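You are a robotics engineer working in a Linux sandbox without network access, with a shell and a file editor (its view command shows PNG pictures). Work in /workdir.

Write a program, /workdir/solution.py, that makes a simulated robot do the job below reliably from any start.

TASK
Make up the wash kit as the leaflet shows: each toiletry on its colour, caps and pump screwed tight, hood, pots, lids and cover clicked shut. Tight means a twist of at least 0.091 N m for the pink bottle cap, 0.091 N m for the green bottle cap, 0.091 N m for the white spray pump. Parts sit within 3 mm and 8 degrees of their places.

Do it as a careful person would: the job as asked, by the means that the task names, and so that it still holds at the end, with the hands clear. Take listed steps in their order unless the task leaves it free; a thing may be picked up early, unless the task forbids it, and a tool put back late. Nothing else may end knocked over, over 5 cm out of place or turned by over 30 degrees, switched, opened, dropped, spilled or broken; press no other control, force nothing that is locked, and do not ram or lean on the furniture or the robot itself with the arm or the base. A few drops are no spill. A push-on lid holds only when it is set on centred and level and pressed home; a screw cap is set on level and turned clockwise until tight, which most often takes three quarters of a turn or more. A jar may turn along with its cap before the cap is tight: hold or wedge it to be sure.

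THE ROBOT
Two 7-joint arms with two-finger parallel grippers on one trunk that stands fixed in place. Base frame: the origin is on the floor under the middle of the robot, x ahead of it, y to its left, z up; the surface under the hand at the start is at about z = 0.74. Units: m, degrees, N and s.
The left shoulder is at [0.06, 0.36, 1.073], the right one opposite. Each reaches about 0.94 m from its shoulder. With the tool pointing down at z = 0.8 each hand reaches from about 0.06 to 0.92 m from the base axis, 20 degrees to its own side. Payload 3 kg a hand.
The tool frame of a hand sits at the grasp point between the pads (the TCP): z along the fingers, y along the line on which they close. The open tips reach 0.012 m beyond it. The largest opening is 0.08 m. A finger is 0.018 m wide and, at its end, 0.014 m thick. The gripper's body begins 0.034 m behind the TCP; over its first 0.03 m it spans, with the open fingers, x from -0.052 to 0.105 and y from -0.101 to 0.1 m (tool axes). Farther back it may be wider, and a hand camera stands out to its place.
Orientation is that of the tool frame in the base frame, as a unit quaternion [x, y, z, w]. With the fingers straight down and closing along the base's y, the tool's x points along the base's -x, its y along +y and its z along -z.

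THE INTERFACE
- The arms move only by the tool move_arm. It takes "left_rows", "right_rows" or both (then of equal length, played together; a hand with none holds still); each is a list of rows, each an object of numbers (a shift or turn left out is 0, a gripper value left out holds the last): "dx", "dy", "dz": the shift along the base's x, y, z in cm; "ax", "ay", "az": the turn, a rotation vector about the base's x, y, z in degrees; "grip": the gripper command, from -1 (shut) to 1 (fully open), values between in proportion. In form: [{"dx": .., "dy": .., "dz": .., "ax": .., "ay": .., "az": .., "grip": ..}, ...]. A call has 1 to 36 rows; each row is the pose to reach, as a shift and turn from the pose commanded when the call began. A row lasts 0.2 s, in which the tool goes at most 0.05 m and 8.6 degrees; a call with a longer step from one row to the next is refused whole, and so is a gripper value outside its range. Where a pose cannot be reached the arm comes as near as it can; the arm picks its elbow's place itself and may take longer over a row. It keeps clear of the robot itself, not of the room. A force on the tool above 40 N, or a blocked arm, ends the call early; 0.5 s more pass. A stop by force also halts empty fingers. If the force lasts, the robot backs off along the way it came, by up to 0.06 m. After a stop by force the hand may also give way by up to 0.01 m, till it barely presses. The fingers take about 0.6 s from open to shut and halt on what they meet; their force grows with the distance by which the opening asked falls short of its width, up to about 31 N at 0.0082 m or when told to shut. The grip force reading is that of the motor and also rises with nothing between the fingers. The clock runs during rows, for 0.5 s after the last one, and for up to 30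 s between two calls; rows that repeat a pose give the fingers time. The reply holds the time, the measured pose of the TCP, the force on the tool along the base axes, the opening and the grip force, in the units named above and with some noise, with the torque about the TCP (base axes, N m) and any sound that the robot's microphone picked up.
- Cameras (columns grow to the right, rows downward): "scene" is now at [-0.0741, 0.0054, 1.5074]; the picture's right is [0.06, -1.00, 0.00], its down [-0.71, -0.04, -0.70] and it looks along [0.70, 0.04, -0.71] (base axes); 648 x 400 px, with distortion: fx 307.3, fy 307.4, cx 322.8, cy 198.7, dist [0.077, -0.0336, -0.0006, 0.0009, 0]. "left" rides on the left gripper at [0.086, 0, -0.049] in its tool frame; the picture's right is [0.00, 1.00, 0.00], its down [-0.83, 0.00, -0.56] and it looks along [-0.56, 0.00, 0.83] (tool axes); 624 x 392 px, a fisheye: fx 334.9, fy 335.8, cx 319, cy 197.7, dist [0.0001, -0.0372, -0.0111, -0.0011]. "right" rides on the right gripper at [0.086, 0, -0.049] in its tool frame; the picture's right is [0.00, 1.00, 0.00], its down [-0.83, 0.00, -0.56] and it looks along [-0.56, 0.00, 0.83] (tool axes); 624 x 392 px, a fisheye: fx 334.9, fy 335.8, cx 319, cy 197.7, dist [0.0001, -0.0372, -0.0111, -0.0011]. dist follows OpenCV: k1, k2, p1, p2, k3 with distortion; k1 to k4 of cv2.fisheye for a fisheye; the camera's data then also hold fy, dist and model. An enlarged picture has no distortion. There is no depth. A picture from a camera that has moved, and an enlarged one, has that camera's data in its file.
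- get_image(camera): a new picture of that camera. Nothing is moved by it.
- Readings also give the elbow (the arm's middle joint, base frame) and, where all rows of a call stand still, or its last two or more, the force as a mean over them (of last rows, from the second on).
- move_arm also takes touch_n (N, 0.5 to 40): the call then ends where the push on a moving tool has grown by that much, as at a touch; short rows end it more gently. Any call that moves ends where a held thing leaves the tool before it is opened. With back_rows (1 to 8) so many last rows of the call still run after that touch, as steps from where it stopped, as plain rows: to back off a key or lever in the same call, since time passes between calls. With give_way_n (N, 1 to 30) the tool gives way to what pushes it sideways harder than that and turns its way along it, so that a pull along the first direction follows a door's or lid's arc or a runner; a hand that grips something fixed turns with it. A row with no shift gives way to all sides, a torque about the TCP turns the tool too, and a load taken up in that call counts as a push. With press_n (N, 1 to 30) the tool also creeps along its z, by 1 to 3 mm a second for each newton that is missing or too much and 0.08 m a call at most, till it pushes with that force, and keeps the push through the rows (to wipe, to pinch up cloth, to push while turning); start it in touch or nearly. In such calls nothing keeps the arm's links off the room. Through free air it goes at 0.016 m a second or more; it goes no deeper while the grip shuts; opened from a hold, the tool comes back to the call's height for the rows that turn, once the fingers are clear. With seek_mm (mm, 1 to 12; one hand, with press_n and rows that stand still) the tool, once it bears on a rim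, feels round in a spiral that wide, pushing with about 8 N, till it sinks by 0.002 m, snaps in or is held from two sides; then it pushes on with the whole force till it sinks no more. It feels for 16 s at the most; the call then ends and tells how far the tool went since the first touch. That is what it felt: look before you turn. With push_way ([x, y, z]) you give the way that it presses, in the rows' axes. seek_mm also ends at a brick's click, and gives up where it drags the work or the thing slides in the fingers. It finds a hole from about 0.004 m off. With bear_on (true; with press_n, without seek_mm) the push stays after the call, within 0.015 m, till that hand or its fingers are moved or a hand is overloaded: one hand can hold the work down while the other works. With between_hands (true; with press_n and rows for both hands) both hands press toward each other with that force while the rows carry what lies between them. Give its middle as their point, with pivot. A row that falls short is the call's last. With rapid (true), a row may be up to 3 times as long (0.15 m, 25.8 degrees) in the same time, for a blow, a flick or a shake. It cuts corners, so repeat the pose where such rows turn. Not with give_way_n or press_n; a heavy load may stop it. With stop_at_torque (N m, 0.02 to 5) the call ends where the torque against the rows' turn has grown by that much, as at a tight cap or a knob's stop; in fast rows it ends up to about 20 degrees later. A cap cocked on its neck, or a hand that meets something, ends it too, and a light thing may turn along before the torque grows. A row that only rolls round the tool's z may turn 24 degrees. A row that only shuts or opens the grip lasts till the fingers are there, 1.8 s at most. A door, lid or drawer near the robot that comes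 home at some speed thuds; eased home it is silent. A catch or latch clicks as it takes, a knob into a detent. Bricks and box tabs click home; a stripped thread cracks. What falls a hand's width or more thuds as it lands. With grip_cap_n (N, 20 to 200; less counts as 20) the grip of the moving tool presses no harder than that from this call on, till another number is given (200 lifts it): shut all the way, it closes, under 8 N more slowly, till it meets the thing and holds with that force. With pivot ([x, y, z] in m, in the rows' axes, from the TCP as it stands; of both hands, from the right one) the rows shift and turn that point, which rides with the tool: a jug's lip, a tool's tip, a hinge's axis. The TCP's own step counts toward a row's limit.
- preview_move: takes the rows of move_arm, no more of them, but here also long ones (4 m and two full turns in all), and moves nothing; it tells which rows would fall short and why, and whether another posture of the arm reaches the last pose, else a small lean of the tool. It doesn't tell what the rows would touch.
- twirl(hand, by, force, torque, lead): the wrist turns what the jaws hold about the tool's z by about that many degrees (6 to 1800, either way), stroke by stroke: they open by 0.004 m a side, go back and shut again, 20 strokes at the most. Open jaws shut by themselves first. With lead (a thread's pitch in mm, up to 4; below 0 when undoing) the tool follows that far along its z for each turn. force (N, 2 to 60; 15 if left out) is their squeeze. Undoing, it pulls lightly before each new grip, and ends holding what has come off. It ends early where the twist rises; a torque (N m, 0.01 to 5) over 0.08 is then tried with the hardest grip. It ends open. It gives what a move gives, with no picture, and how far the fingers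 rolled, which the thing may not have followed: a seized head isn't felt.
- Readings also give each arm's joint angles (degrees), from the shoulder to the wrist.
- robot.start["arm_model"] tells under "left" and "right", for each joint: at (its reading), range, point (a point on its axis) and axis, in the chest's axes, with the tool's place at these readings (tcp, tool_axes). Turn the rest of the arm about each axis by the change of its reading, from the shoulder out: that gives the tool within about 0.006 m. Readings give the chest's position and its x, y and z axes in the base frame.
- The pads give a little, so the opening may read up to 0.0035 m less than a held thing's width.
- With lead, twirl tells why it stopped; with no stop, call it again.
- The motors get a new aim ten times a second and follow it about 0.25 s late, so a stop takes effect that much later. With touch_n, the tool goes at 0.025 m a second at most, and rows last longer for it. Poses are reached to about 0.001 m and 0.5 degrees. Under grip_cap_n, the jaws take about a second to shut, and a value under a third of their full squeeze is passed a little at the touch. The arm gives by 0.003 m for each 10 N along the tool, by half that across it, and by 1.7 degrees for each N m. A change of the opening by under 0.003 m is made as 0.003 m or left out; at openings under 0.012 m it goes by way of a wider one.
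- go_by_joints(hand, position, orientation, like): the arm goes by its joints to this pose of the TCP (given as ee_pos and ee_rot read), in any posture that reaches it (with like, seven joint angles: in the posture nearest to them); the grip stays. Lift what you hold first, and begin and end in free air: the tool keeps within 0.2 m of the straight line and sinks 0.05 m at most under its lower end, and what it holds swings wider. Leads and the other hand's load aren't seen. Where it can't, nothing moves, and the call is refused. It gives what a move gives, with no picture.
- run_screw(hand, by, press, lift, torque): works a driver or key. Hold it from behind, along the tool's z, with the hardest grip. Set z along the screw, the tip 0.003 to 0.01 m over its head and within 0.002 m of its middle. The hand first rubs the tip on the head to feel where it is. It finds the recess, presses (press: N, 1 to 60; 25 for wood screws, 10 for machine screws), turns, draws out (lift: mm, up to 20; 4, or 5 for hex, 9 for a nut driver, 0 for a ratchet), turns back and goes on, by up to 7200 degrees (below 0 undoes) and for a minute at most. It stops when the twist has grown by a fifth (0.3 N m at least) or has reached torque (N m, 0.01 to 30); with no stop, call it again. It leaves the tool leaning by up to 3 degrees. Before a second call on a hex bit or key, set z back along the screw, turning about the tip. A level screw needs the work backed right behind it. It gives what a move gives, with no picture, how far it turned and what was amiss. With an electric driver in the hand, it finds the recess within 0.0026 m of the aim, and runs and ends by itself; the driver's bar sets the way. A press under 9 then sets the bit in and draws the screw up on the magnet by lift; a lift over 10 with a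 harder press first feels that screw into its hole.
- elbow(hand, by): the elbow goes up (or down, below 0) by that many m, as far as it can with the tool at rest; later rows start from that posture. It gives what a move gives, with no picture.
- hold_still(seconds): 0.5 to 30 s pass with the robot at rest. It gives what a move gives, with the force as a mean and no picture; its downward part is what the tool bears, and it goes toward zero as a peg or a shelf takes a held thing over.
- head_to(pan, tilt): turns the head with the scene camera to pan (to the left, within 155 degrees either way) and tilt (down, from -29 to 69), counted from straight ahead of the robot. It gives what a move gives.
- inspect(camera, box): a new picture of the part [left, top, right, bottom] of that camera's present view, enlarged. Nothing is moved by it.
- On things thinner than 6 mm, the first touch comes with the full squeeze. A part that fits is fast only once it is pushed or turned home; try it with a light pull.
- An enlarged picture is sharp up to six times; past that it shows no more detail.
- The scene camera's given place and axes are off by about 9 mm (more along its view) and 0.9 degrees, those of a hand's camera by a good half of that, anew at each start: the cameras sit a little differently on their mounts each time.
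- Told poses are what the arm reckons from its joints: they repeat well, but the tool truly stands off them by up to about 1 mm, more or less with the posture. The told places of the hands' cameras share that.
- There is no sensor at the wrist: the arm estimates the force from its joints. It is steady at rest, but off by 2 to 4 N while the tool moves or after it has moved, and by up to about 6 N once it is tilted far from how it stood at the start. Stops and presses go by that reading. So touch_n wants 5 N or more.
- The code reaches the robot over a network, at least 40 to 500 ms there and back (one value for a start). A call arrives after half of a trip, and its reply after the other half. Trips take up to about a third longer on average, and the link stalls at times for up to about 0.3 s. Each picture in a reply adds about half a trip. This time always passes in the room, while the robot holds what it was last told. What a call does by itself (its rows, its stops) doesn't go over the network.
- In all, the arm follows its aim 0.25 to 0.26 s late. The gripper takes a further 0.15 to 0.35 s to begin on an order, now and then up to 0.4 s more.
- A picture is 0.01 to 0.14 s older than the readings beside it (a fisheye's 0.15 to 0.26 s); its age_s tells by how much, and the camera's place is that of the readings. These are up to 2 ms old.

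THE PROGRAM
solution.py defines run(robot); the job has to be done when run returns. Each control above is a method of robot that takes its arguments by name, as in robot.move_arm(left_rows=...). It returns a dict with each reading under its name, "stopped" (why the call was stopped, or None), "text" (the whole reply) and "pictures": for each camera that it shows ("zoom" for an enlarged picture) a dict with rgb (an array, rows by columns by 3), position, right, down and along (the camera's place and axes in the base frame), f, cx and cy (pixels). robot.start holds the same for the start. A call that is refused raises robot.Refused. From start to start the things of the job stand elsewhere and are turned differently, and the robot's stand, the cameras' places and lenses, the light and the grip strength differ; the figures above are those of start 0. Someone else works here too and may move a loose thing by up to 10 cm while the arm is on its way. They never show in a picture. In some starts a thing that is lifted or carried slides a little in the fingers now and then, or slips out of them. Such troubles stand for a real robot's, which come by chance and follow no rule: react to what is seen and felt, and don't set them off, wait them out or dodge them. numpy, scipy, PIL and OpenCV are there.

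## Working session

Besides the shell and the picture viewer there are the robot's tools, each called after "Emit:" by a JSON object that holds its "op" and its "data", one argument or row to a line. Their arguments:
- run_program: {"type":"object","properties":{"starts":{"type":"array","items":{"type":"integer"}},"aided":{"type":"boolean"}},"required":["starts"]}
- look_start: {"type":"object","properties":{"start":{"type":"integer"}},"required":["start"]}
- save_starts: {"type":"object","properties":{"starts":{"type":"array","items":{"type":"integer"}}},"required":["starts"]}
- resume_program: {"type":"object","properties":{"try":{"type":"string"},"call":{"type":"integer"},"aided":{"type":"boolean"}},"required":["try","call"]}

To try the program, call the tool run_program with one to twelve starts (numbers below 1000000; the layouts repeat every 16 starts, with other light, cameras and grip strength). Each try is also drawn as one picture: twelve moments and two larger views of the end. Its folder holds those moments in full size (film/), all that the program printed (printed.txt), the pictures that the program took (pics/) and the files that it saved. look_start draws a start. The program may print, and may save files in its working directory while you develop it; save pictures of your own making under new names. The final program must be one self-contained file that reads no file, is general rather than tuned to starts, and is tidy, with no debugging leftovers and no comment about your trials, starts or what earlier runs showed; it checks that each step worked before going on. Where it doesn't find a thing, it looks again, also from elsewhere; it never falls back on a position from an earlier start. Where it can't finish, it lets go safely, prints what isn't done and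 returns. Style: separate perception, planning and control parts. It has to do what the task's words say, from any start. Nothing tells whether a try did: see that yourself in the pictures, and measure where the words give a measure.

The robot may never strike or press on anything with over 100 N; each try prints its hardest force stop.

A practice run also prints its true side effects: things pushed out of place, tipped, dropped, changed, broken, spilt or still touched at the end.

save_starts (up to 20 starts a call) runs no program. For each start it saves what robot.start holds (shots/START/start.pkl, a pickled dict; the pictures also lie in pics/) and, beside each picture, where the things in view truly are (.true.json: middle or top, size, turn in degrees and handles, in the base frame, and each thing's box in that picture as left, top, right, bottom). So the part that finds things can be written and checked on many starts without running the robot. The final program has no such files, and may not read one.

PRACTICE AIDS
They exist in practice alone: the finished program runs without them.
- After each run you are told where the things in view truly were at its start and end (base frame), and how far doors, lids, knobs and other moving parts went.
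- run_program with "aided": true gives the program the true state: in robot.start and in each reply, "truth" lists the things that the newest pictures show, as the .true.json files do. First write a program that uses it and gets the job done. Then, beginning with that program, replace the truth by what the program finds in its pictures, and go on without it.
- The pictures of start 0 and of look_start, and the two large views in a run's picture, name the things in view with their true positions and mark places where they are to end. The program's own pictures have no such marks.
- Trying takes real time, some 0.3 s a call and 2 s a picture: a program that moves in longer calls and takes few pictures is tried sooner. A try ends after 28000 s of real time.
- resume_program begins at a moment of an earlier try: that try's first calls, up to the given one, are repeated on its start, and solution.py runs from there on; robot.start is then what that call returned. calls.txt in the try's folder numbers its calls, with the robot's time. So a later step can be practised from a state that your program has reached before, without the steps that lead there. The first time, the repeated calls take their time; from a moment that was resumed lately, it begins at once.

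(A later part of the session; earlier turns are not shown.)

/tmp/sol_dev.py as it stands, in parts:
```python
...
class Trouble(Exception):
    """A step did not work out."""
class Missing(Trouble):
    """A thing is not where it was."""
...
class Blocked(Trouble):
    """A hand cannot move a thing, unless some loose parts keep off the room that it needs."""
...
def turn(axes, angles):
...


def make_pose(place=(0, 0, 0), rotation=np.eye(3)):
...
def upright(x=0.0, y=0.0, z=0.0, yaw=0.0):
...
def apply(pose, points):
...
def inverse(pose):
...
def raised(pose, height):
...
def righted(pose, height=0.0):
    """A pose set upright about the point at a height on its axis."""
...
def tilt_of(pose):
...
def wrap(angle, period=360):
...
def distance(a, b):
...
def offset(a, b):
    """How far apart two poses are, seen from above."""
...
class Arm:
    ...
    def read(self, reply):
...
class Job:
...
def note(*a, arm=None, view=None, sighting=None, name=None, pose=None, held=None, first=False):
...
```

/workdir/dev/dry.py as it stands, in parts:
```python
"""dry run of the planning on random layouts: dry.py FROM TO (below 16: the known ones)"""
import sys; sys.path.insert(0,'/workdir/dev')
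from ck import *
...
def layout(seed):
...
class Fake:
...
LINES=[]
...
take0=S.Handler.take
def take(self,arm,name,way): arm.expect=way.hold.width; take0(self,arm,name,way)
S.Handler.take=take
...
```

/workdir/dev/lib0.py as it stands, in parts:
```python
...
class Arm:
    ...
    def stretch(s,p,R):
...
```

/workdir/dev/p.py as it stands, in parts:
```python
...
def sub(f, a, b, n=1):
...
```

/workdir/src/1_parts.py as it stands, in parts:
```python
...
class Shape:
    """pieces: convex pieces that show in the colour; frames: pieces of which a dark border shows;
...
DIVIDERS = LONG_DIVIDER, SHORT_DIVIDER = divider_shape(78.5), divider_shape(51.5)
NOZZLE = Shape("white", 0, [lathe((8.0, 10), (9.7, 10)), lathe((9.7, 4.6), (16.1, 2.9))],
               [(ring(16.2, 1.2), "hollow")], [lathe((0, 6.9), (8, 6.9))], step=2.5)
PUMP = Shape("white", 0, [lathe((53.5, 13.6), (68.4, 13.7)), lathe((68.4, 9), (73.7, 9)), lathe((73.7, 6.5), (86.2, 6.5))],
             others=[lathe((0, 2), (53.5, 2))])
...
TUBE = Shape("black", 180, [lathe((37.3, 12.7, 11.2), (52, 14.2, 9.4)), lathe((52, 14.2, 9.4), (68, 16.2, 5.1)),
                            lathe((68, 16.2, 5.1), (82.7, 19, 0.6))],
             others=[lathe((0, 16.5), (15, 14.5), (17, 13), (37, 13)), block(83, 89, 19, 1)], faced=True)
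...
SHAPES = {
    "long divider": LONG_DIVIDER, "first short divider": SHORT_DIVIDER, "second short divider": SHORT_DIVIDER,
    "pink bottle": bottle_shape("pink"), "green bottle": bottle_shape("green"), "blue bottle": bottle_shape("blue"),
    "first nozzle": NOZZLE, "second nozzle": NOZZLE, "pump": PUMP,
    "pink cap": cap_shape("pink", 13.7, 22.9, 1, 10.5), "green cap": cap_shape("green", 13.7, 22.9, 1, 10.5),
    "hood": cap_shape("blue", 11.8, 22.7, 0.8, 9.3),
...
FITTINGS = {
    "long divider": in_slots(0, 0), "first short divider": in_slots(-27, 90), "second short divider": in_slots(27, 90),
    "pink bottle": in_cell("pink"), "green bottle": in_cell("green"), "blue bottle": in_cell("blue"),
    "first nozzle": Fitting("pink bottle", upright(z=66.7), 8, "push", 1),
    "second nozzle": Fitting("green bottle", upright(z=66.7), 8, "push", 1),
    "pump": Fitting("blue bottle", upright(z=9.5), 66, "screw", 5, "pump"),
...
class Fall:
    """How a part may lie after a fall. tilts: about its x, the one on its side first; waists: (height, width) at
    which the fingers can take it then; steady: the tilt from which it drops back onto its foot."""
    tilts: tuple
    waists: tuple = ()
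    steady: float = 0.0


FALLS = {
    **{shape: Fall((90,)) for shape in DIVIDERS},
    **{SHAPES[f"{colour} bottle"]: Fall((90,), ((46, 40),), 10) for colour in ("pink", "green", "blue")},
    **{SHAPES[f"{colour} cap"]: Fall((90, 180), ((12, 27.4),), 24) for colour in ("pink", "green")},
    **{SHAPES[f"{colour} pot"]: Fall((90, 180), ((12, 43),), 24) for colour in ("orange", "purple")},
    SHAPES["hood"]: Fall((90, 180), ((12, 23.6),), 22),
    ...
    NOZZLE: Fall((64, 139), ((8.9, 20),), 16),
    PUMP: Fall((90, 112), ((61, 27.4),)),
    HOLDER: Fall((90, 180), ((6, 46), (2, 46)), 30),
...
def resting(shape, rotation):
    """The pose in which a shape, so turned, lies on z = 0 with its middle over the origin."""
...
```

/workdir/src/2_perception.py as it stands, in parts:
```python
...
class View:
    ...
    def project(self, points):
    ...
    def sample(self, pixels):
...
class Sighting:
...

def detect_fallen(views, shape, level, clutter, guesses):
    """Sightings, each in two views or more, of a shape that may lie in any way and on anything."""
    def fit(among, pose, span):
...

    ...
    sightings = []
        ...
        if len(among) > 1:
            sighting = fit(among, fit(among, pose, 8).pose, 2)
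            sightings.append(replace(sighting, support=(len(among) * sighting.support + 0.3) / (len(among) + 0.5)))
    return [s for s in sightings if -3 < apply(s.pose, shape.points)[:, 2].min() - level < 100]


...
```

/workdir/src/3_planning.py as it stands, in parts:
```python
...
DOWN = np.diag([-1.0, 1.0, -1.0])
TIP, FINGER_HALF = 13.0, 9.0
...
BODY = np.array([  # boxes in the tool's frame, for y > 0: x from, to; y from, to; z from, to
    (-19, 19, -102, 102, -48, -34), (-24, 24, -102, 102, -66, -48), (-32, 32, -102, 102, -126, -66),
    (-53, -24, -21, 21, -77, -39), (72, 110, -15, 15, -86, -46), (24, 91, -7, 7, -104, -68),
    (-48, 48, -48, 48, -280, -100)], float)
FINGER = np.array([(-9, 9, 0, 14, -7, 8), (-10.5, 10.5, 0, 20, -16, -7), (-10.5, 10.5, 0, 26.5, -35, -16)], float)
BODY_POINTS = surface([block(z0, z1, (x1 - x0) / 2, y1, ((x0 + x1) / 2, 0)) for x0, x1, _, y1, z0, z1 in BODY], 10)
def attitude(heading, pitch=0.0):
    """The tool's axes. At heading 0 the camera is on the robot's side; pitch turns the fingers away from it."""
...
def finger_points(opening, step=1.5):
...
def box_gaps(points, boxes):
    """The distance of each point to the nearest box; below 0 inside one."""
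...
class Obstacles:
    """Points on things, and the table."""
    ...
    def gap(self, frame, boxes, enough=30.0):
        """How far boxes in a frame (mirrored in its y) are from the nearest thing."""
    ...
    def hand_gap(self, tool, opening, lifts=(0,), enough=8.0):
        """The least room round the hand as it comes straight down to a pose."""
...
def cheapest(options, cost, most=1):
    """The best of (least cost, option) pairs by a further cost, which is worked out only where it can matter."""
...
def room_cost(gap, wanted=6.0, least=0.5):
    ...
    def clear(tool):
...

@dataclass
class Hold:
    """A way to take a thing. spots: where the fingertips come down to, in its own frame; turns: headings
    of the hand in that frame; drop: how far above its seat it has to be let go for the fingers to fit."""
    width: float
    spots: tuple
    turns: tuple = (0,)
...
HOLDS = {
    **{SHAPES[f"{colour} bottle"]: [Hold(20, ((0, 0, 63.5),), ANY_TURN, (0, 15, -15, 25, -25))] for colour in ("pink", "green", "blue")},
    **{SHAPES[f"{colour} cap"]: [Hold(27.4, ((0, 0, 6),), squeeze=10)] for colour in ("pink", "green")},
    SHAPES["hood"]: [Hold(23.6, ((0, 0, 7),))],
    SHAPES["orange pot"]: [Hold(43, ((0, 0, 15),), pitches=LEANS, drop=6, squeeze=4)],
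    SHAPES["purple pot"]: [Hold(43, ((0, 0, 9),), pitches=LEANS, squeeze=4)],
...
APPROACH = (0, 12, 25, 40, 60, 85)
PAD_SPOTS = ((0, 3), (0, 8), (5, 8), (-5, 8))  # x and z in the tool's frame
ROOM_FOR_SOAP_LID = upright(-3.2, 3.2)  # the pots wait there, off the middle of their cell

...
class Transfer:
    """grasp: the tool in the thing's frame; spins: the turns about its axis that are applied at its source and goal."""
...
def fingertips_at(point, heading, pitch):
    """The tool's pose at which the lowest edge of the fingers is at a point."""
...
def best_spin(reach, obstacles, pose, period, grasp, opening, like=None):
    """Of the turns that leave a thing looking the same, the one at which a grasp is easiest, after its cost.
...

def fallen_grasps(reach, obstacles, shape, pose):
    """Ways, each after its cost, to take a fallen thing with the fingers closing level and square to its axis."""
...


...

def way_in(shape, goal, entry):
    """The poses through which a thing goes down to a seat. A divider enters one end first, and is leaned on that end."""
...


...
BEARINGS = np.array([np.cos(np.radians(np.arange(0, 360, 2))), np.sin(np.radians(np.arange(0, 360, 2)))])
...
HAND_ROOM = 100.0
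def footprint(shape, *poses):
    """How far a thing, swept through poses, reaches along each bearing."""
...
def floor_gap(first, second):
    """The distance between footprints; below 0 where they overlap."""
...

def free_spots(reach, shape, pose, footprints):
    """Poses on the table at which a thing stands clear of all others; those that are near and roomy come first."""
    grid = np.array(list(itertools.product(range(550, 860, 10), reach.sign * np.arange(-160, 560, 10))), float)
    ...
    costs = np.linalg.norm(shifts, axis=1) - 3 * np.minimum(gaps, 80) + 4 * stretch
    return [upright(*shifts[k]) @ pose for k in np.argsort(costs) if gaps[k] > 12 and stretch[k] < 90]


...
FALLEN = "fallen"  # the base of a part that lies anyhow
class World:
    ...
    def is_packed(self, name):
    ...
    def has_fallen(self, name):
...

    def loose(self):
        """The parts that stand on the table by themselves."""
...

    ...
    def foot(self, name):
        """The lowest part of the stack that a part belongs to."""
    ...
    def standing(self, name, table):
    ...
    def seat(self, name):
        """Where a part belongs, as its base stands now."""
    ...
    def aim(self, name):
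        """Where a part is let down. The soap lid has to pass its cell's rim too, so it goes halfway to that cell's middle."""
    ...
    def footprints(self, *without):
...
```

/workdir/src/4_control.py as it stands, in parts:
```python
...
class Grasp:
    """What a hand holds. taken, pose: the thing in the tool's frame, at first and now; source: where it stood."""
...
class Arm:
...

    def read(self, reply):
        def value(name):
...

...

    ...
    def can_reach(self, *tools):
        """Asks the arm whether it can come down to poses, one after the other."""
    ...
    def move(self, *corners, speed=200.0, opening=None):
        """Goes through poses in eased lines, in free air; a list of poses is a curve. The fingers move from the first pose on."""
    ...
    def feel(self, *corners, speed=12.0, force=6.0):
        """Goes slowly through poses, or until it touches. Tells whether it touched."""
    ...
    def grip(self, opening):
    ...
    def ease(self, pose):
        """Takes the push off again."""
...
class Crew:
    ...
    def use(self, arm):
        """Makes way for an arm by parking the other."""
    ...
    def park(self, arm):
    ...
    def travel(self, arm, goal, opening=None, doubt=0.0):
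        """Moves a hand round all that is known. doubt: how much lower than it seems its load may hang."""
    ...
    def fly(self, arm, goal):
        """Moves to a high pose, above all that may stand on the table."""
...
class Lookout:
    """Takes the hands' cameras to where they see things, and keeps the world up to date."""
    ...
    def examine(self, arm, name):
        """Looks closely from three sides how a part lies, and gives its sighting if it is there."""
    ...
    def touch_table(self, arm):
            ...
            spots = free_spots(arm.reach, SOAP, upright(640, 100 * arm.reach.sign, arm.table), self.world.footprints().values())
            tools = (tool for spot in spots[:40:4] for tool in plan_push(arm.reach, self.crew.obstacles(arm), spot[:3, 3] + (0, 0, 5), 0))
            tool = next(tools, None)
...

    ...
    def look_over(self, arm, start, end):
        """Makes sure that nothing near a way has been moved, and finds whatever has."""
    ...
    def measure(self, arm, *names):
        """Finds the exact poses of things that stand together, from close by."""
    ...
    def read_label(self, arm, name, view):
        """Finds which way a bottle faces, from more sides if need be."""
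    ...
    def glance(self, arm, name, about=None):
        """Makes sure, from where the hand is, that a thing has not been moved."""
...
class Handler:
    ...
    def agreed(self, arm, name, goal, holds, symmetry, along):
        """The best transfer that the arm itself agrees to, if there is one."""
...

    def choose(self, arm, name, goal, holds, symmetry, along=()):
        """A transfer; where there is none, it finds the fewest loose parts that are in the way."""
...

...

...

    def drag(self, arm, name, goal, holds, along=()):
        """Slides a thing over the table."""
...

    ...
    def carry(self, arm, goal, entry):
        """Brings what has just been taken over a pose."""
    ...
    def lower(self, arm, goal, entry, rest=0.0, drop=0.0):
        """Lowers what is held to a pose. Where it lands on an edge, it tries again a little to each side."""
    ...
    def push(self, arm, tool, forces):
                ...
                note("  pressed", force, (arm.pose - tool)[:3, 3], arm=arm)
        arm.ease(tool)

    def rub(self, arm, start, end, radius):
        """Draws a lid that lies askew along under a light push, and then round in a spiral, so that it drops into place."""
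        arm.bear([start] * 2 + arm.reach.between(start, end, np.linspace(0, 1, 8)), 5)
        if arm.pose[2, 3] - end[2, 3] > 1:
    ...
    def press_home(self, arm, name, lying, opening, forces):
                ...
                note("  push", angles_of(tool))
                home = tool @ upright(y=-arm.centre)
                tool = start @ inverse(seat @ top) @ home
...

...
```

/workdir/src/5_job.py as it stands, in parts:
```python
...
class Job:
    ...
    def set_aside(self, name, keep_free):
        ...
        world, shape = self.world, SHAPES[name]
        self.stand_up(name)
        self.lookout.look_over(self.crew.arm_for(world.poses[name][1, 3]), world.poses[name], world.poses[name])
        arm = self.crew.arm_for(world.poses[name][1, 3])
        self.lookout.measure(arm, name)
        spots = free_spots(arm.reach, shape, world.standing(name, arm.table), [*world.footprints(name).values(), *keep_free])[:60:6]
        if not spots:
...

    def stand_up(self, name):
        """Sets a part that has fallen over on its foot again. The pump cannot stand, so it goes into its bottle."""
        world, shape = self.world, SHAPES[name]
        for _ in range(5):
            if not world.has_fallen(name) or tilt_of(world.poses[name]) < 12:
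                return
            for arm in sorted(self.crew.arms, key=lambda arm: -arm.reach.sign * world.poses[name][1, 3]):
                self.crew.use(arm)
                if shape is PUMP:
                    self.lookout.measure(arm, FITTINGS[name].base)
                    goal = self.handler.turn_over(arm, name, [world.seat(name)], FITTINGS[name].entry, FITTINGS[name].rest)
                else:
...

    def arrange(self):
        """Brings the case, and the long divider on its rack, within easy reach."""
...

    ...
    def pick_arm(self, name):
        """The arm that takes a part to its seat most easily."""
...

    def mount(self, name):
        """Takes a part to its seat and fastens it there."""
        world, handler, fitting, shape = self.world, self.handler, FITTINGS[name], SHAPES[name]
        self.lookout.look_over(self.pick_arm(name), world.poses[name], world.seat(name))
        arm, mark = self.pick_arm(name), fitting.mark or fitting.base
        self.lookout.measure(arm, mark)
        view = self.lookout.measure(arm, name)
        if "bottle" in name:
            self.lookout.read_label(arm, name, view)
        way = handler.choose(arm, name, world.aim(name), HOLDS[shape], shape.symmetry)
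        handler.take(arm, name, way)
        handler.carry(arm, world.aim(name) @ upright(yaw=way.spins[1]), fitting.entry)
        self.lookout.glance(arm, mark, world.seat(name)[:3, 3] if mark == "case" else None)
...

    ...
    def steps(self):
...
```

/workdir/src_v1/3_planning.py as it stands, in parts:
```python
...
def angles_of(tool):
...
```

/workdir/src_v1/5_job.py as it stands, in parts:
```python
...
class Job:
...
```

View /tmp/m.png

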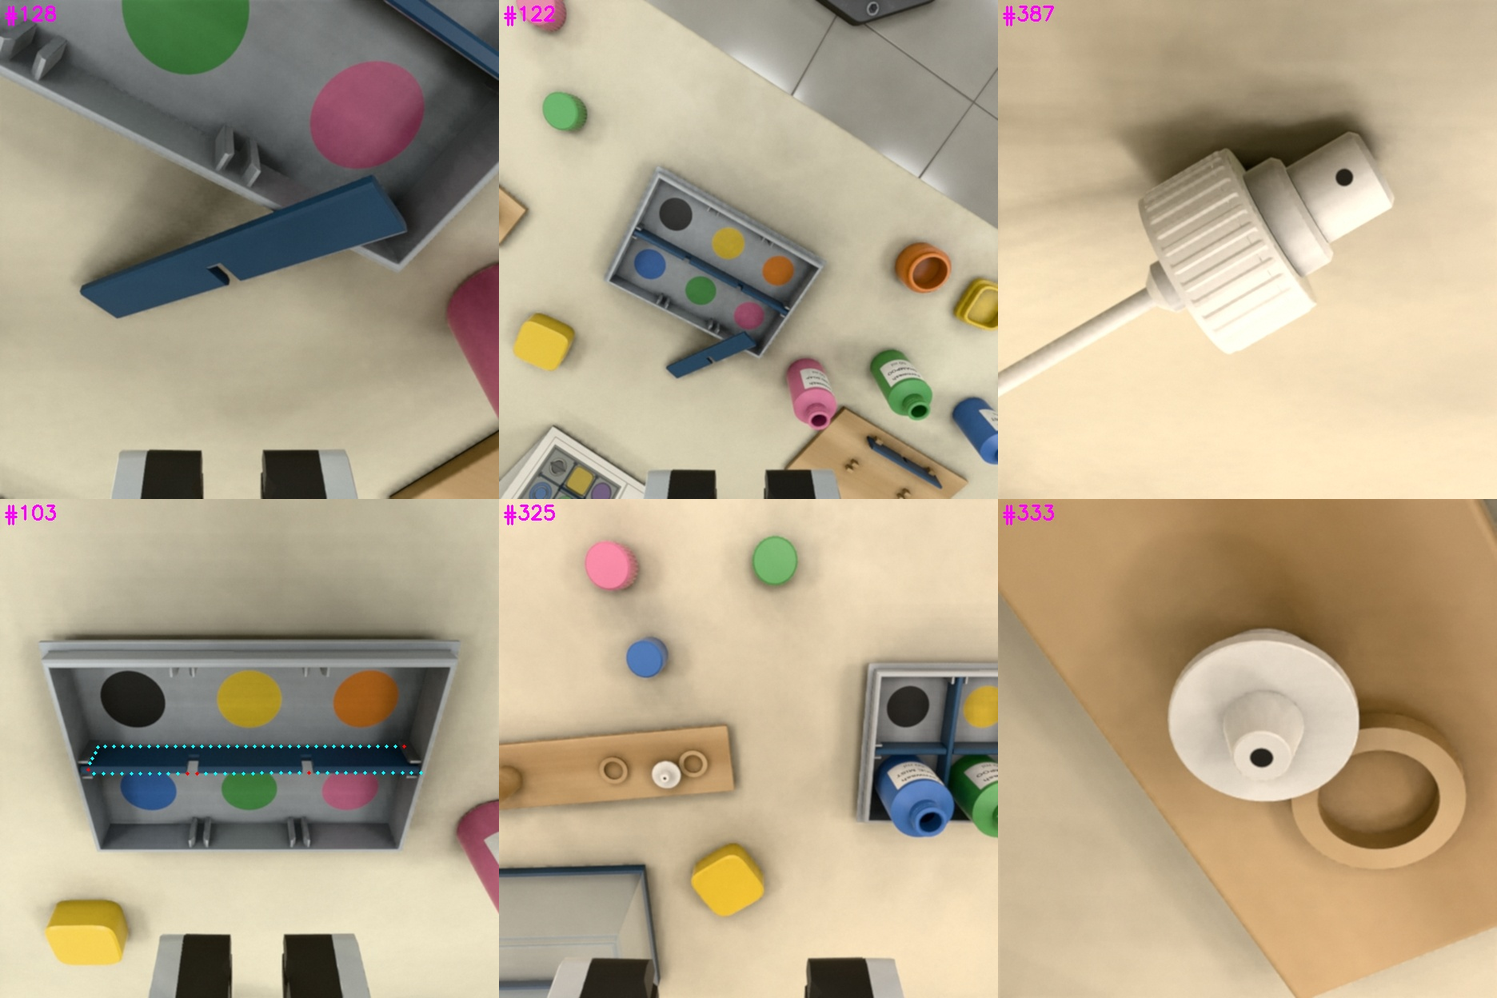

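```bash
cd /workdir; cp -r src src_v3; python3 - <<'E'
import sys,re; sys.path.insert(0,'/workdir/dev')
from p import sub
f='src/1_parts.py'
sub(f,'''}



@dataclass
class Fall:''','''}


@dataclass
class Fall:''')
sub(f,'''    which the fingers can take it then; steady: the tilt from which it drops back onto its foot."""
    tilts: tuple
    waists: tuple = ()
    steady: float = 0.0
''','''    which the fingers can take it then; steady: the tilt from which it drops back onto its foot; drop: how far it may."""
    tilts: tuple
    waists: tuple = ()
    steady: float = 0.0
    drop: float = 4.0
''')
sub(f,"PUMP: Fall((90, 112), ((61, 27.4),)),","PUMP: Fall((90, 112), ((61, 27.4),), drop=20),")
sub(f,'''NOZZLE = Shape(''','''NOTCHES = {LONG_DIVIDER: ((-27, 0, 14.8), (27, 0, 14.8)), SHORT_DIVIDER: ((0, 0, 4.3),)}
NOZZLE = Shape(''')

f='src/2_perception.py'
sub(f,'''def detect_fallen(views''','''def by_notches(views, shape, pose):
    """A divider's pose, turned over if its notches show on the other edge."""
    def contrast(way):
        patch = np.array(list(itertools.product((-1.5, 0, 1.5), (-1, 1), (-3, 0, 3))))
        notches = apply(way, np.array(NOTCHES[shape])[:, None] + patch)
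        plate = apply(way, np.array(NOTCHES[shape])[:, None] + patch + (9, 0, 0))
        return sum(abs(view.sample(view.project(notches)) - view.sample(view.project(plate))).mean() for view in views)

    return max(pose, pose @ make_pose(2 * shape.middle, turn("x", 180)), key=contrast)


def detect_fallen(views''')
sub(f,'''            sighting = fit(among, fit(among, pose, 8).pose, 2)
''','''            sighting = fit(among, fit(among, pose, 8).pose, 2)
            if shape in DIVIDERS and tilt_of(sighting.pose) > 25:
                sighting.pose = by_notches(among, shape, sighting.pose)
''')

f='src/3_planning.py'
s=open(f).read()
a=s.index('def fallen_grasps'); b=s.index('def way_in')
s=s[:a]+'''def taking_cost(reach, obstacles, tool, opening):
    """The cost of coming down to a pose with the very tips of the fingers clear."""
    cost = reach.cost(tool)
    if cost == np.inf or obstacles.hand_gap(tool @ upright(z=TIP - FINGER[0, 5]), opening) < 0.3:
        return np.inf
    return cost + room_cost(obstacles.hand_gap(tool, opening, APPROACH), 4, 0.8) / 3


def fallen_grasps(reach, obstacles, shape, pose):
    """Ways, each after its cost, to take a fallen thing with the fingers closing level and square to its axis."""
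    sides = sorted(range(0, 360, shape.period or 10), key=lambda side: abs((pose @ upright(yaw=side))[2, 1]))
    sides = [90, 270] if shape is TUBE else range(0, 360, shape.period or 30) if abs(pose[2, 2]) > 0.95 else sides[:2]
    obstacles, ways = obstacles.near(pose[:3, 3], 330), []
    for side, (height, width), pitch, (x, z) in itertools.product(sides, FALLS[shape].waists, range(0, 360, 6), PAD_SPOTS):
        grasp = upright(z=height, yaw=side) @ make_pose(rotation=attitude(0, pitch)) @ upright(-x, 0, -z)
        if (pose @ grasp)[2, 2] < -0.4 and box_gaps(apply(inverse(grasp), shape.points[::5]), BODY).min() > 1.5:
            for play in (14, 6):
                cost = taking_cost(reach, obstacles, pose @ grasp, width + play) + (abs(x) + z) / 6 + (14 - play) / 3
                if cost < np.inf:
                    ways.append((cost, side, Transfer(Hold(width, (), play=play, squeeze=4.5), grasp, (0, 0))))
                    break
    return sorted(ways, key=lambda way: way[0])


def plan_righting(reach, obstacles, shape, pose, spots):
    """Ways to turn a fallen thing onto its foot at one of some spots, or onto its side if it is upside down:
    (transfer, goal), best first. The hand turns about the line on which its fingers close."""
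    def cost(option):
        way, lean, spot = option["way"], option["lean"], option["spot"]
        room, option["spin"] = best_spin(reach, obstacles, raised(spot, way.hold.drop), 0, lean @ way.grasp,
                                         way.hold.width + way.hold.release, pose @ way.grasp)
        return room

    fall, table, options = FALLS[shape], Obstacles(np.zeros((0, 3)), obstacles.table), []
    obstacles = obstacles.near(pose[:3, 3], 600)
    tilts, slack = ((0,), fall.steady) if tilt_of(pose) < 125 else ((fall.tilts[0], -fall.tilts[0]), 16)
    for least, side, way in fallen_grasps(reach, obstacles, shape, pose):
        for tilt, left in itertools.product(tilts, (0, 0.5, -0.5, 1, -1) if slack else (0,)):
            lean = resting(shape, turn("zy", (-side, tilt + left * slack)))
            tool = spots[0] @ lean @ way.grasp
            drop = max(0, 0.4 * fall.drop - table.hand_gap(tool @ upright(z=TIP - FINGER[0, 5]), 0))
            if drop < fall.drop and tool[2, 2] < -0.3:
                dropping = replace(way, hold=replace(way.hold, drop=drop))
                options += [(least + 3 * abs(left) + 4 * drop / fall.drop + k, dict(way=dropping, lean=lean, spot=spot))
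                            for k, spot in enumerate(spots)]
    best = cheapest(sorted(options, key=lambda option: option[0])[:300], cost, 6)
    return [(option["way"], option["spot"] @ upright(yaw=option["spin"]) @ option["lean"]) for _, option in best]


def plan_laying(reach, obstacles, shape, pose, spots, seats):
    """Ways to move a fallen thing, as it lies, to one of some spots from which it can be righted at one of some seats."""
    tilt, grasps = min(FALLS[shape].tilts, key=lambda tilt: abs(tilt - tilt_of(pose))), fallen_grasps(reach, obstacles, shape, pose)
    for spot, yaw in itertools.product(spots if grasps else [], (90, 135, 45, 180, -90, 0)):
        frame, near = upright(*spot[:3, 3], yaw * reach.sign), obstacles.near(spot[:3, 3], 330)
        goals = [(way, frame @ resting(shape, turn("zy", (flip - side, tilt)))) for _, side, way in grasps[:150] for flip in (0, 180)]
        ways = cheapest([(k / 30 + 4 * tilt_of(DOWN @ (goal @ way.grasp)[:3, :3]) / 45, (way, goal)) for k, (way, goal) in enumerate(goals)
                         if (goal @ way.grasp)[2, 2] < -0.5],
                        lambda option: taking_cost(reach, near, option[1] @ option[0].grasp, option[0].hold.width + option[0].hold.release), 2)
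        if ways and plan_righting(reach, obstacles, shape, ways[0][1][1], seats):
            yield from (option for _, option in ways)


def edge_grasps(reach, obstacles, shape, pose):
    """Ways, each after its cost, to pinch a divider that lies flat by its edges, towards one end."""
    obstacles, half_length = obstacles.near(pose[:3, 3], 380), shape.box[0, 1]
    for face, end, inset, heading, pitch, play in itertools.product((90, -90), (1, -1), (10, 20), (0, 180), (0, 12, -12), (14, 6)):
        grasp = make_pose((end * (half_length - inset), 0, shape.middle[2]), turn("x", face)) @ fingertips_at(np.array([0, 0, -1.6]), heading, pitch)
        if (pose @ grasp)[2, 2] < -0.5:
            cost = taking_cost(reach, obstacles, raised(pose @ grasp, 2), shape.height + play) + abs(pitch) / 4 + (14 - play) / 3
            if cost < np.inf:
                yield cost, Transfer(Hold(shape.height, (), play=play, squeeze=8, release=16), grasp, (0, 0))


def plan_handover(giver, taker, obstacles, shape, pose, seat):
    """Ways for one hand to pinch a flat divider and to hold it out so that the other can take it to its seat:
    (the giver's transfer, the pose in which the hands meet, the taker's transfer), best first."""
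    def cost(option):
        pinch, meeting, (_, way) = option
        hand = Obstacles(apply(pinch.grasp, np.vstack([BODY_POINTS, finger_points(shape.height + 16, 5)])), -np.inf)
        return room_cost(hand.hand_gap(way.grasp, way.hold.width + way.hold.play, APPROACH, 14), 14, 6)

    hold, at_seat, takes, options = HOLDS[shape][0], obstacles.near(seat[:3, 3], 330), [], []
    for spot, heading, pitch in itertools.product(hold.spots, (0, 180), (0, 15, -15, 25, -25)):
        grasp = fingertips_at(np.array(spot), heading, pitch)
        put, spin = best_spin(taker, at_seat, seat, 180, grasp, hold.width + hold.release)
        takes.append((put + abs(pitch) / 15 + abs(spot[0]) / 15, Transfer(hold, grasp, (0, spin))))
    for (least, pinch), yaw, lean in itertools.product(edge_grasps(giver, obstacles, shape, pose), (0, 20, -20, 180, 160, 200), (45, -45)):
        meeting = upright(*MEETING, yaw) @ make_pose(rotation=turn("x", lean))
        if meeting[1, 2] * taker.sign > 0 and (meeting @ pinch.grasp)[2, 2] < -0.5:
            least += giver.cost(meeting @ pinch.grasp) + abs(wrap(yaw, 180)) / 40
            options += [(least + take[0] + taker.cost(meeting @ take[1].grasp), (pinch, meeting, take)) for take in takes]
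    return [(pinch, meeting, way) for _, (pinch, meeting, (_, way)) in cheapest(options, cost, 12)]


'''+s[b:]
open(f,'w').write(s)
sub(f,'''ROOM_FOR_SOAP_LID =''','''MEETING = (620, 0, 920)  # where one hand passes a thing to the other
ROOM_FOR_SOAP_LID =''')
sub(f,'''    def loose(self):''','''    def is_lying(self, name):
        return self.has_fallen(name) and tilt_of(self.poses[name]) > 12

    def loose(self):''')
E
cat > dev/tright.py <<'E'
"""offline: can fallen parts be rescued? tright.py SEED N [names]"""
import sys; sys.path.insert(0,'/workdir/dev')
from dry import *
def state(seed,name):
    job=Job(Fake()); w=job.world; w.poses,w.bases,w.scenery=layout(seed)
    for arm in job.crew.arms: arm.table=740.0
    w.poses['case']=upright(670,0,740,-90)
    for n in FITTINGS:
        if n==name: break
        w.poses[n],w.bases[n]=w.seat(n),FITTINGS[n].base
    return job
def scatter(job,name,rng):
    w=job.world; shape=SHAPES[name]; a,b=w.poses[name][:2,3],w.seat(name)[:2,3]
    for _ in range(500):
        xy=a+rng.uniform(0,1)*(b-a)+rng.normal(0,55,2); tilt=rng.choice(FALLS[shape].tilts[-1:] if shape is PUMP else FALLS[shape].tilts)
        pose=upright(*xy,740,rng.uniform(0,360))@resting(shape,turn('x',tilt*rng.choice([1,-1])))
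        fp=footprint(shape,pose)
        if xy[0]>520 and min(floor_gap(fp,o) for o in w.footprints(name).values())>1 and xy[0]<w.scenery[:,0].min()-30:
            w.poses[name],w.bases[name]=pose,FALLEN; return min(floor_gap(fp,o) for o in w.footprints(name).values())
E
echo
```

```text
(no output)
```

```bash
cd /workdir; python3 - <<'E'
import sys,re; sys.path.insert(0,'/workdir/dev')
from p import sub
f='src/3_planning.py'
sub(f,'''def free_spots(reach, shape, pose, footprints):
    """Poses on the table at which a thing stands clear of all others; those that are near and roomy come first."""''','''def free_spots(reach, shape, pose, footprints, most=10):
    """Poses on the table, well apart, at which a thing stands clear of all others; those that are near and roomy come first."""''')
sub(f,'''    return [upright(*shifts[k]) @ pose for k in np.argsort(costs) if gaps[k] > 12 and stretch[k] < 90]
''','''    chosen = []
    for k in np.argsort(costs):
        if len(chosen) < most and gaps[k] > 12 and stretch[k] < 90 and all(np.linalg.norm(shifts[k] - other) > 35 for other in chosen):
            chosen.append(shifts[k])
    return [upright(*shift) @ pose for shift in chosen]
''')
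sub(f,'''        if ways and plan_righting(reach, obstacles, shape, ways[0][1][1], seats):
            yield from (option for _, option in ways)
''','''        for _, (way, goal) in ways:
            if Obstacles(near.points, -np.inf).gap(goal, shape.box) > 8 and plan_righting(reach, obstacles, shape, goal, seats):
                yield way, goal
''')
sub(f,"option[0].hold.width + option[0].hold.release), 2)","option[0].hold.width + option[0].hold.release))")
f='src/4_control.py'
sub(f,"for spot in spots[:40:4] for tool","for spot in spots for tool")
s=open(f).read()
a=s.index('    def choose(self'); b=s.index('    def drag(self')
s=s[:a]+'''    def unhindered(self, name, ends, plan):
        """What a plan comes to. Where there is none, it finds the fewest loose parts without which there would be."""
        way = plan([])
        if way:
            return way
        gaps = {part: min(offset(self.world.poses[part], end) for end in ends) for part in self.world.loose() if part != name}
        parts = sorted((part for part in gaps if gaps[part] < 260), key=gaps.get)
        if not plan(parts):
            raise Blocked(name)
        for part in parts[::-1]:
            if plan([other for other in parts if other != part]):
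                parts.remove(part)
        raise Blocked(name, parts, [end[:2, 3] @ BEARINGS + HAND_ROOM for end in ends])

    def choose(self, arm, name, goal, holds, symmetry, along=()):
        return self.unhindered(name, (self.world.poses[name], goal), lambda parts: self.agreed(arm, name, goal, holds, symmetry, [*along, *parts]))

    def take(self, arm, name, way, mark=None):
        """Comes down on a thing and closes the fingers on it. mark: what shows where it is, if not itself."""
        def source():
            return self.world.poses[name] @ upright(yaw=way.spins[0])

        self.crew.travel(arm, raised(source() @ arm.centred(way.grasp), 25), way.hold.width + way.hold.play)
        self.lookout.glance(arm, mark or name)
        arm.move(raised(source() @ arm.centred(way.grasp), 12), speed=100)
        self.close_on(arm, name, way, source())

    def close_on(self, arm, name, way, source):
        """Feels the last of the way to a thing, closes the fingers, and notes how it sits in them."""
        hold, grasp = way.hold, arm.centred(way.grasp)
        tool = source @ grasp
        if arm.feel(tool, speed=25, force=8) and arm.feel(tool, force=8) and distance(arm.pose, tool) > 2.5:
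            note("  met", (arm.pose - tool)[:3, 3], arm=arm)
            raise Trouble(f"the fingers met something beside the {name}")
        error = apply(inverse(tool), arm.pose[:3, 3])
        arm.grip(hold.width - hold.squeeze)
        note("  took", name, "error", error, arm.squeeze, arm=arm)
        if not hold.width - 3.5 < arm.width < hold.width + 2.5 or arm.squeeze < 4:
            arm.grip(hold.width + hold.play)
            raise Trouble(f"the fingers did not close on the {name}")
        in_hand = upright(-error[0], 0, -error[2]) @ inverse(grasp)
        arm.grasp = Grasp(name, hold, source, arm.width, in_hand, in_hand)

    def let_go(self, arm):
        hold, arm.grasp = arm.grasp.hold, None
        arm.grip(max(hold.width + hold.release, arm.width + 4))

    def nearest_arms(self, name):
        return sorted(self.crew.arms, key=lambda arm: -arm.reach.sign * self.world.poses[name][1, 3])

    def turning(self, name, without):
        """A way to turn a fallen part towards upright, or else to lay it where that can be done: (arm, transfer, goal)."""
        world, shape, pose = self.world, SHAPES[name], self.world.poses[name]
        for direct, arm in itertools.product((True, False), self.nearest_arms(name)):
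            obstacles = self.crew.obstacles(arm, name, *without)
            spots = free_spots(arm.reach, shape, world.standing(name, arm.table), world.footprints(name).values(), 5)
            seats = [world.seat(name)] if shape is PUMP else spots
            for way, goal in (plan_righting(arm.reach, obstacles, shape, pose, seats) if direct
                              else plan_laying(arm.reach, obstacles, shape, pose, spots, seats)):
                if arm.can_reach(pose @ way.grasp, raised(goal, way.hold.drop) @ way.grasp):
                    note("  righting" if direct else "  laying", name, arm.side, "take", angles_of(pose @ way.grasp), "put", angles_of(goal @ way.grasp), "tilts", tilt_of(pose), tilt_of(goal), way.grasp[:3, 3], goal, way.hold.drop)
                    return arm, way, goal

    def turn_over(self, name):
        """Brings a fallen part a step nearer to standing. The pump cannot stand, so it goes into its bottle."""
        if SHAPES[name] is PUMP:
            self.lookout.measure(self.crew.busy, FITTINGS[name].base)
        arm, way, goal = self.unhindered(name, [self.world.poses[name]], lambda parts: self.turning(name, parts))
        entry, rest = (FITTINGS[name].entry, FITTINGS[name].rest) if SHAPES[name] is PUMP and tilt_of(goal) < 1 else (0, 2)
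        self.take(self.crew.use(arm), name, way)
        self.carry(arm, goal, entry + way.hold.drop)
        self.lower(arm, goal, max(entry, way.hold.drop), rest, way.hold.drop)
        self.let_go(arm)
        self.world.poses[name] = goal

    def passing(self, name, without):
        """A way to pass a divider that lies flat from hand to hand: (giver, pinch, meeting, taker, transfer)."""
        shape, pose, seat = SHAPES[name], self.world.poses[name], self.world.seat(name)
        for giver, taker in itertools.permutations(self.nearest_arms(name)):
            for pinch, meeting, way in plan_handover(giver.reach, taker.reach, self.crew.obstacles(giver, name, *without), shape, pose, seat):
                if (giver.can_reach(pose @ pinch.grasp, meeting @ pinch.grasp)
                        and taker.can_reach(meeting @ way.grasp, seat @ upright(yaw=way.spins[1]) @ way.grasp)):
                    note("  passing", giver.side, "pinch", angles_of(pose @ pinch.grasp), angles_of(meeting @ pinch.grasp), pinch.grasp[:3, 3],
                         "taker", angles_of(meeting @ way.grasp), way.grasp[:3, 3], way.spins)
                    return giver, pinch, meeting, taker, way

    def hand_over(self, name):
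        """Picks up a divider that lies flat by its edges, and takes it by its faces with the other hand. Gives that arm and its transfer."""
        giver, pinch, meeting, taker, way = self.unhindered(name, [self.world.poses[name]], lambda parts: self.passing(name, parts))
        self.take(self.crew.use(giver), name, pinch)
        self.crew.travel(giver, meeting @ inverse(giver.grasp.pose))
        held = giver.pose @ giver.grasp.pose
        far, near = (held @ upright(z=back) @ taker.centred(way.grasp) for back in (200, 20))
        try:
            self.crew.fly(taker, far)
            taker.move(far, near, speed=60, opening=way.hold.width + way.hold.play + 6)
            self.close_on(taker, name, way, held)
            self.let_go(giver)
            spots = free_spots(taker.reach, SHAPES[name], upright(*MEETING[:2], taker.table, 90), self.world.footprints(name).values())
            taker.grasp.source, self.crew.busy = spots[0], taker
        finally:
            empty = giver if self.crew.busy is taker else taker
            empty.move(empty.aim @ upright(z=-150), speed=60)
            self.crew.park(empty)
        return taker, way

'''+s[b:]
open(f,'w').write(s)
sub(f,'''    def read(self, reply):''','''    def centred(self, grasp):
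        return grasp @ upright(y=-self.centre)

    def read(self, reply):''')
sub(f,"home = tool @ upright(y=-arm.centre)","home = arm.centred(tool)")
sub(f,'''            arm.ease(tool)
        self.let_go(arm)
''','''            arm.ease(tool)
        if self.world.has_fallen(arm.grasp.name):
            self.world.poses[arm.grasp.name] = arm.grasp.source
        self.let_go(arm)
''')
f='src/5_job.py'
s=open(f).read()
a=s.index('    def stand_up(self'); b=s.index('    def arrange(self')
s=s[:a]+'''    def stand_up(self, name):
        """Sets a part that has fallen over on its foot again."""
        for _ in range(6):
            if not self.world.is_lying(name):
                return
            self.handler.turn_over(name)
            if not self.lookout.examine(self.crew.busy, name):
                raise Missing(name)
        raise Trouble(f"the {name} does not stay upright")

'''+s[b:]
open(f,'w').write(s)
sub(f,"[*world.footprints(name).values(), *keep_free])[:60:6]","[*world.footprints(name).values(), *keep_free])")
sub(f,'''    def mount(self, name):
        """Takes a part to its seat and fastens it there."""
        world, handler, fitting, shape = self.world, self.handler, FITTINGS[name], SHAPES[name]
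        self.lookout.look_over(self.pick_arm(name), world.poses[name], world.seat(name))
        arm, mark = self.pick_arm(name), fitting.mark or fitting.base
        self.lookout.measure(arm, mark)
        view = self.lookout.measure(arm, name)
        if "bottle" in name:
            self.lookout.read_label(arm, name, view)
        way = handler.choose(arm, name, world.aim(name), HOLDS[shape], shape.symmetry)
        handler.take(arm, name, way)
''','''    def fetch(self, name, mark):
        """Finds a part and what marks its seat, and takes it. Gives the arm that holds it, and its transfer."""
        world, shape = self.world, SHAPES[name]
        self.lookout.look_over(self.pick_arm(name), world.poses[name], world.seat(name))
        arm = self.pick_arm(name)
        self.lookout.measure(arm, mark)
        view = self.lookout.measure(arm, name)
        if shape in DIVIDERS and tilt_of(world.poses[name]) > 25:
            return self.handler.hand_over(name)
        if "bottle" in name:
            self.lookout.read_label(arm, name, view)
        way = self.handler.choose(arm, name, world.aim(name), HOLDS[shape], shape.symmetry)
        self.handler.take(arm, name, way)
        return arm, way

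    def mount(self, name):
        """Takes a part to its seat and fastens it there."""
        world, handler, fitting = self.world, self.handler, FITTINGS[name]
        mark = fitting.mark or fitting.base
        arm, way = self.fetch(name, mark)
''')
sub(f,'''        self.stand_up(name)
        if not self.world.is_packed(name):''','''        if SHAPES[name] not in DIVIDERS:
            self.stand_up(name)
        if not self.world.is_packed(name):''')
E
cat >> dev/tright.py <<'E'
if __name__=='__main__':
    seed,N=int(sys.argv[1]),int(sys.argv[2]); rng=np.random.default_rng(seed)
    S.Lookout.measure=lambda *a: None
    for name in sys.argv[3:] or [n for n in FITTINGS if n not in ('cover','second short divider','second nozzle','green cap','green bottle')]:
        out=[]
        for k in range(N):
            job=state(int(rng.integers(0,16)),name); gap=scatter(job,name,rng); w=job.world; t=time.time(); steps=''; LINES.clear()
            p0=w.poses[name]
            if SHAPES[name] in DIVIDERS: steps='H' if job.handler.passing(name,[]) else 'x'
            else:
                for _ in range(4):
                    if not w.is_lying(name): break
                    r=job.handler.turning(name,[])
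                    if not r: steps+='x'; break
                    steps+=LINES[-1].strip()[0].upper(); goal=r[2]
                    w.poses[name]=goal if tilt_of(goal)>35 else righted(goal)
                    if 35<tilt_of(goal) and 'R'==steps[-1]:
                        a=goal[:3,2]; w.poses[name]=upright(*goal[:2,3],740,np.degrees(np.arctan2(a[1],a[0])))@resting(SHAPES[name],turn('y',FALLS[SHAPES[name]].tilts[0]))
            if 'x' in steps:
                free=job.handler.passing(name,w.loose()) if SHAPES[name] in DIVIDERS else job.handler.turning(name,w.loose())
                steps+='(%s %.0f,%.0f t%.0f g%.0f)'%('loose' if free else 'NO',*apply(w.poses[name],SHAPES[name].middle)[:2],tilt_of(w.poses[name]),gap)
            out.append('%s:%.0fs'%(steps,time.time()-t))
        print(name,' '.join(out),flush=True)
E
sed -i 's/def take(self,arm,name,way): arm.expect=way.hold.width; take0(self,arm,name,way)/def take(self,arm,name,way,*a): arm.expect=way.hold.width; take0(self,arm,name,way,*a)/' dev/dry.py
(timeout 560 python3 dev/tright.py 1 8 "long divider" "first short divider" "pink bottle" pump tube "first nozzle" > /tmp/a.txt 2>&1 &); sleep 3; timeout 550 python3 dev/tright.py 2 8 "pink cap" hood "soap holder" "orange pot" soap "soap lid" "pot lid"; cat /tmp/a.txt
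```

```text
pink cap R:1s RR:11s RR:17s LRR:51s RR:20s x(NO 750,-48 t90 g10):17s RR:14s LRR:48s
hood RR:5s RR:5s RR:6s RR:7s R:1s R:1s LR:6s RR:12s
soap holder R:5s RR:7s R:3s R:3s R:2s RR:12s R:2s R:3s
orange pot RR:11s R:1s RR:11s RR:12s R:2s R:2s RR:10s RR:11s
soap R:1s R:2s LR:5s R:3s LR:6s R:3s R:2s R:1s
soap lid R:3s RR:4s RR:3s RR:4s RR:7s RR:5s RR:4s RR:5s
pot lid RR:5s R:2s x(loose 752,-329 t180 g2):25s R:3s RR:6s RR:15s RR:6s RR:15s
long divider H:1s H:1s H:1s H:1s H:1s H:1s H:1s x(loose 891,105 t90 g22):1s
first short divider x(loose 666,264 t90 g9):3s x(loose 710,142 t90 g6):4s H:1s x(loose 791,75 t90 g12):4s H:1s H:1s H:2s x(loose 690,122 t90 g2):4s
pink bottle x(loose 679,140 t90 g24):5s LR:7s R:3s x(loose 701,165 t90 g14):3s R:1s LR:6s x(NO 756,70 t90 g6):6s x(loose 713,177 t90 g6):2s
pump LR:8s LR:7s x(loose 775,-226 t112 g23):3s LR:4s x(NO 763,-12 t112 g17):12s LR:5s LR:6s R:1s
tube x(loose 561,345 t98 g10):2s LR:2s R:1s R:3s R:1s R:1s R:1s LR:5s
first nozzle R:2s R:2s R:1s LRR:11s LR:6s R:2s x(NO 802,-64 t64 g65):4s LRLR:22s
```

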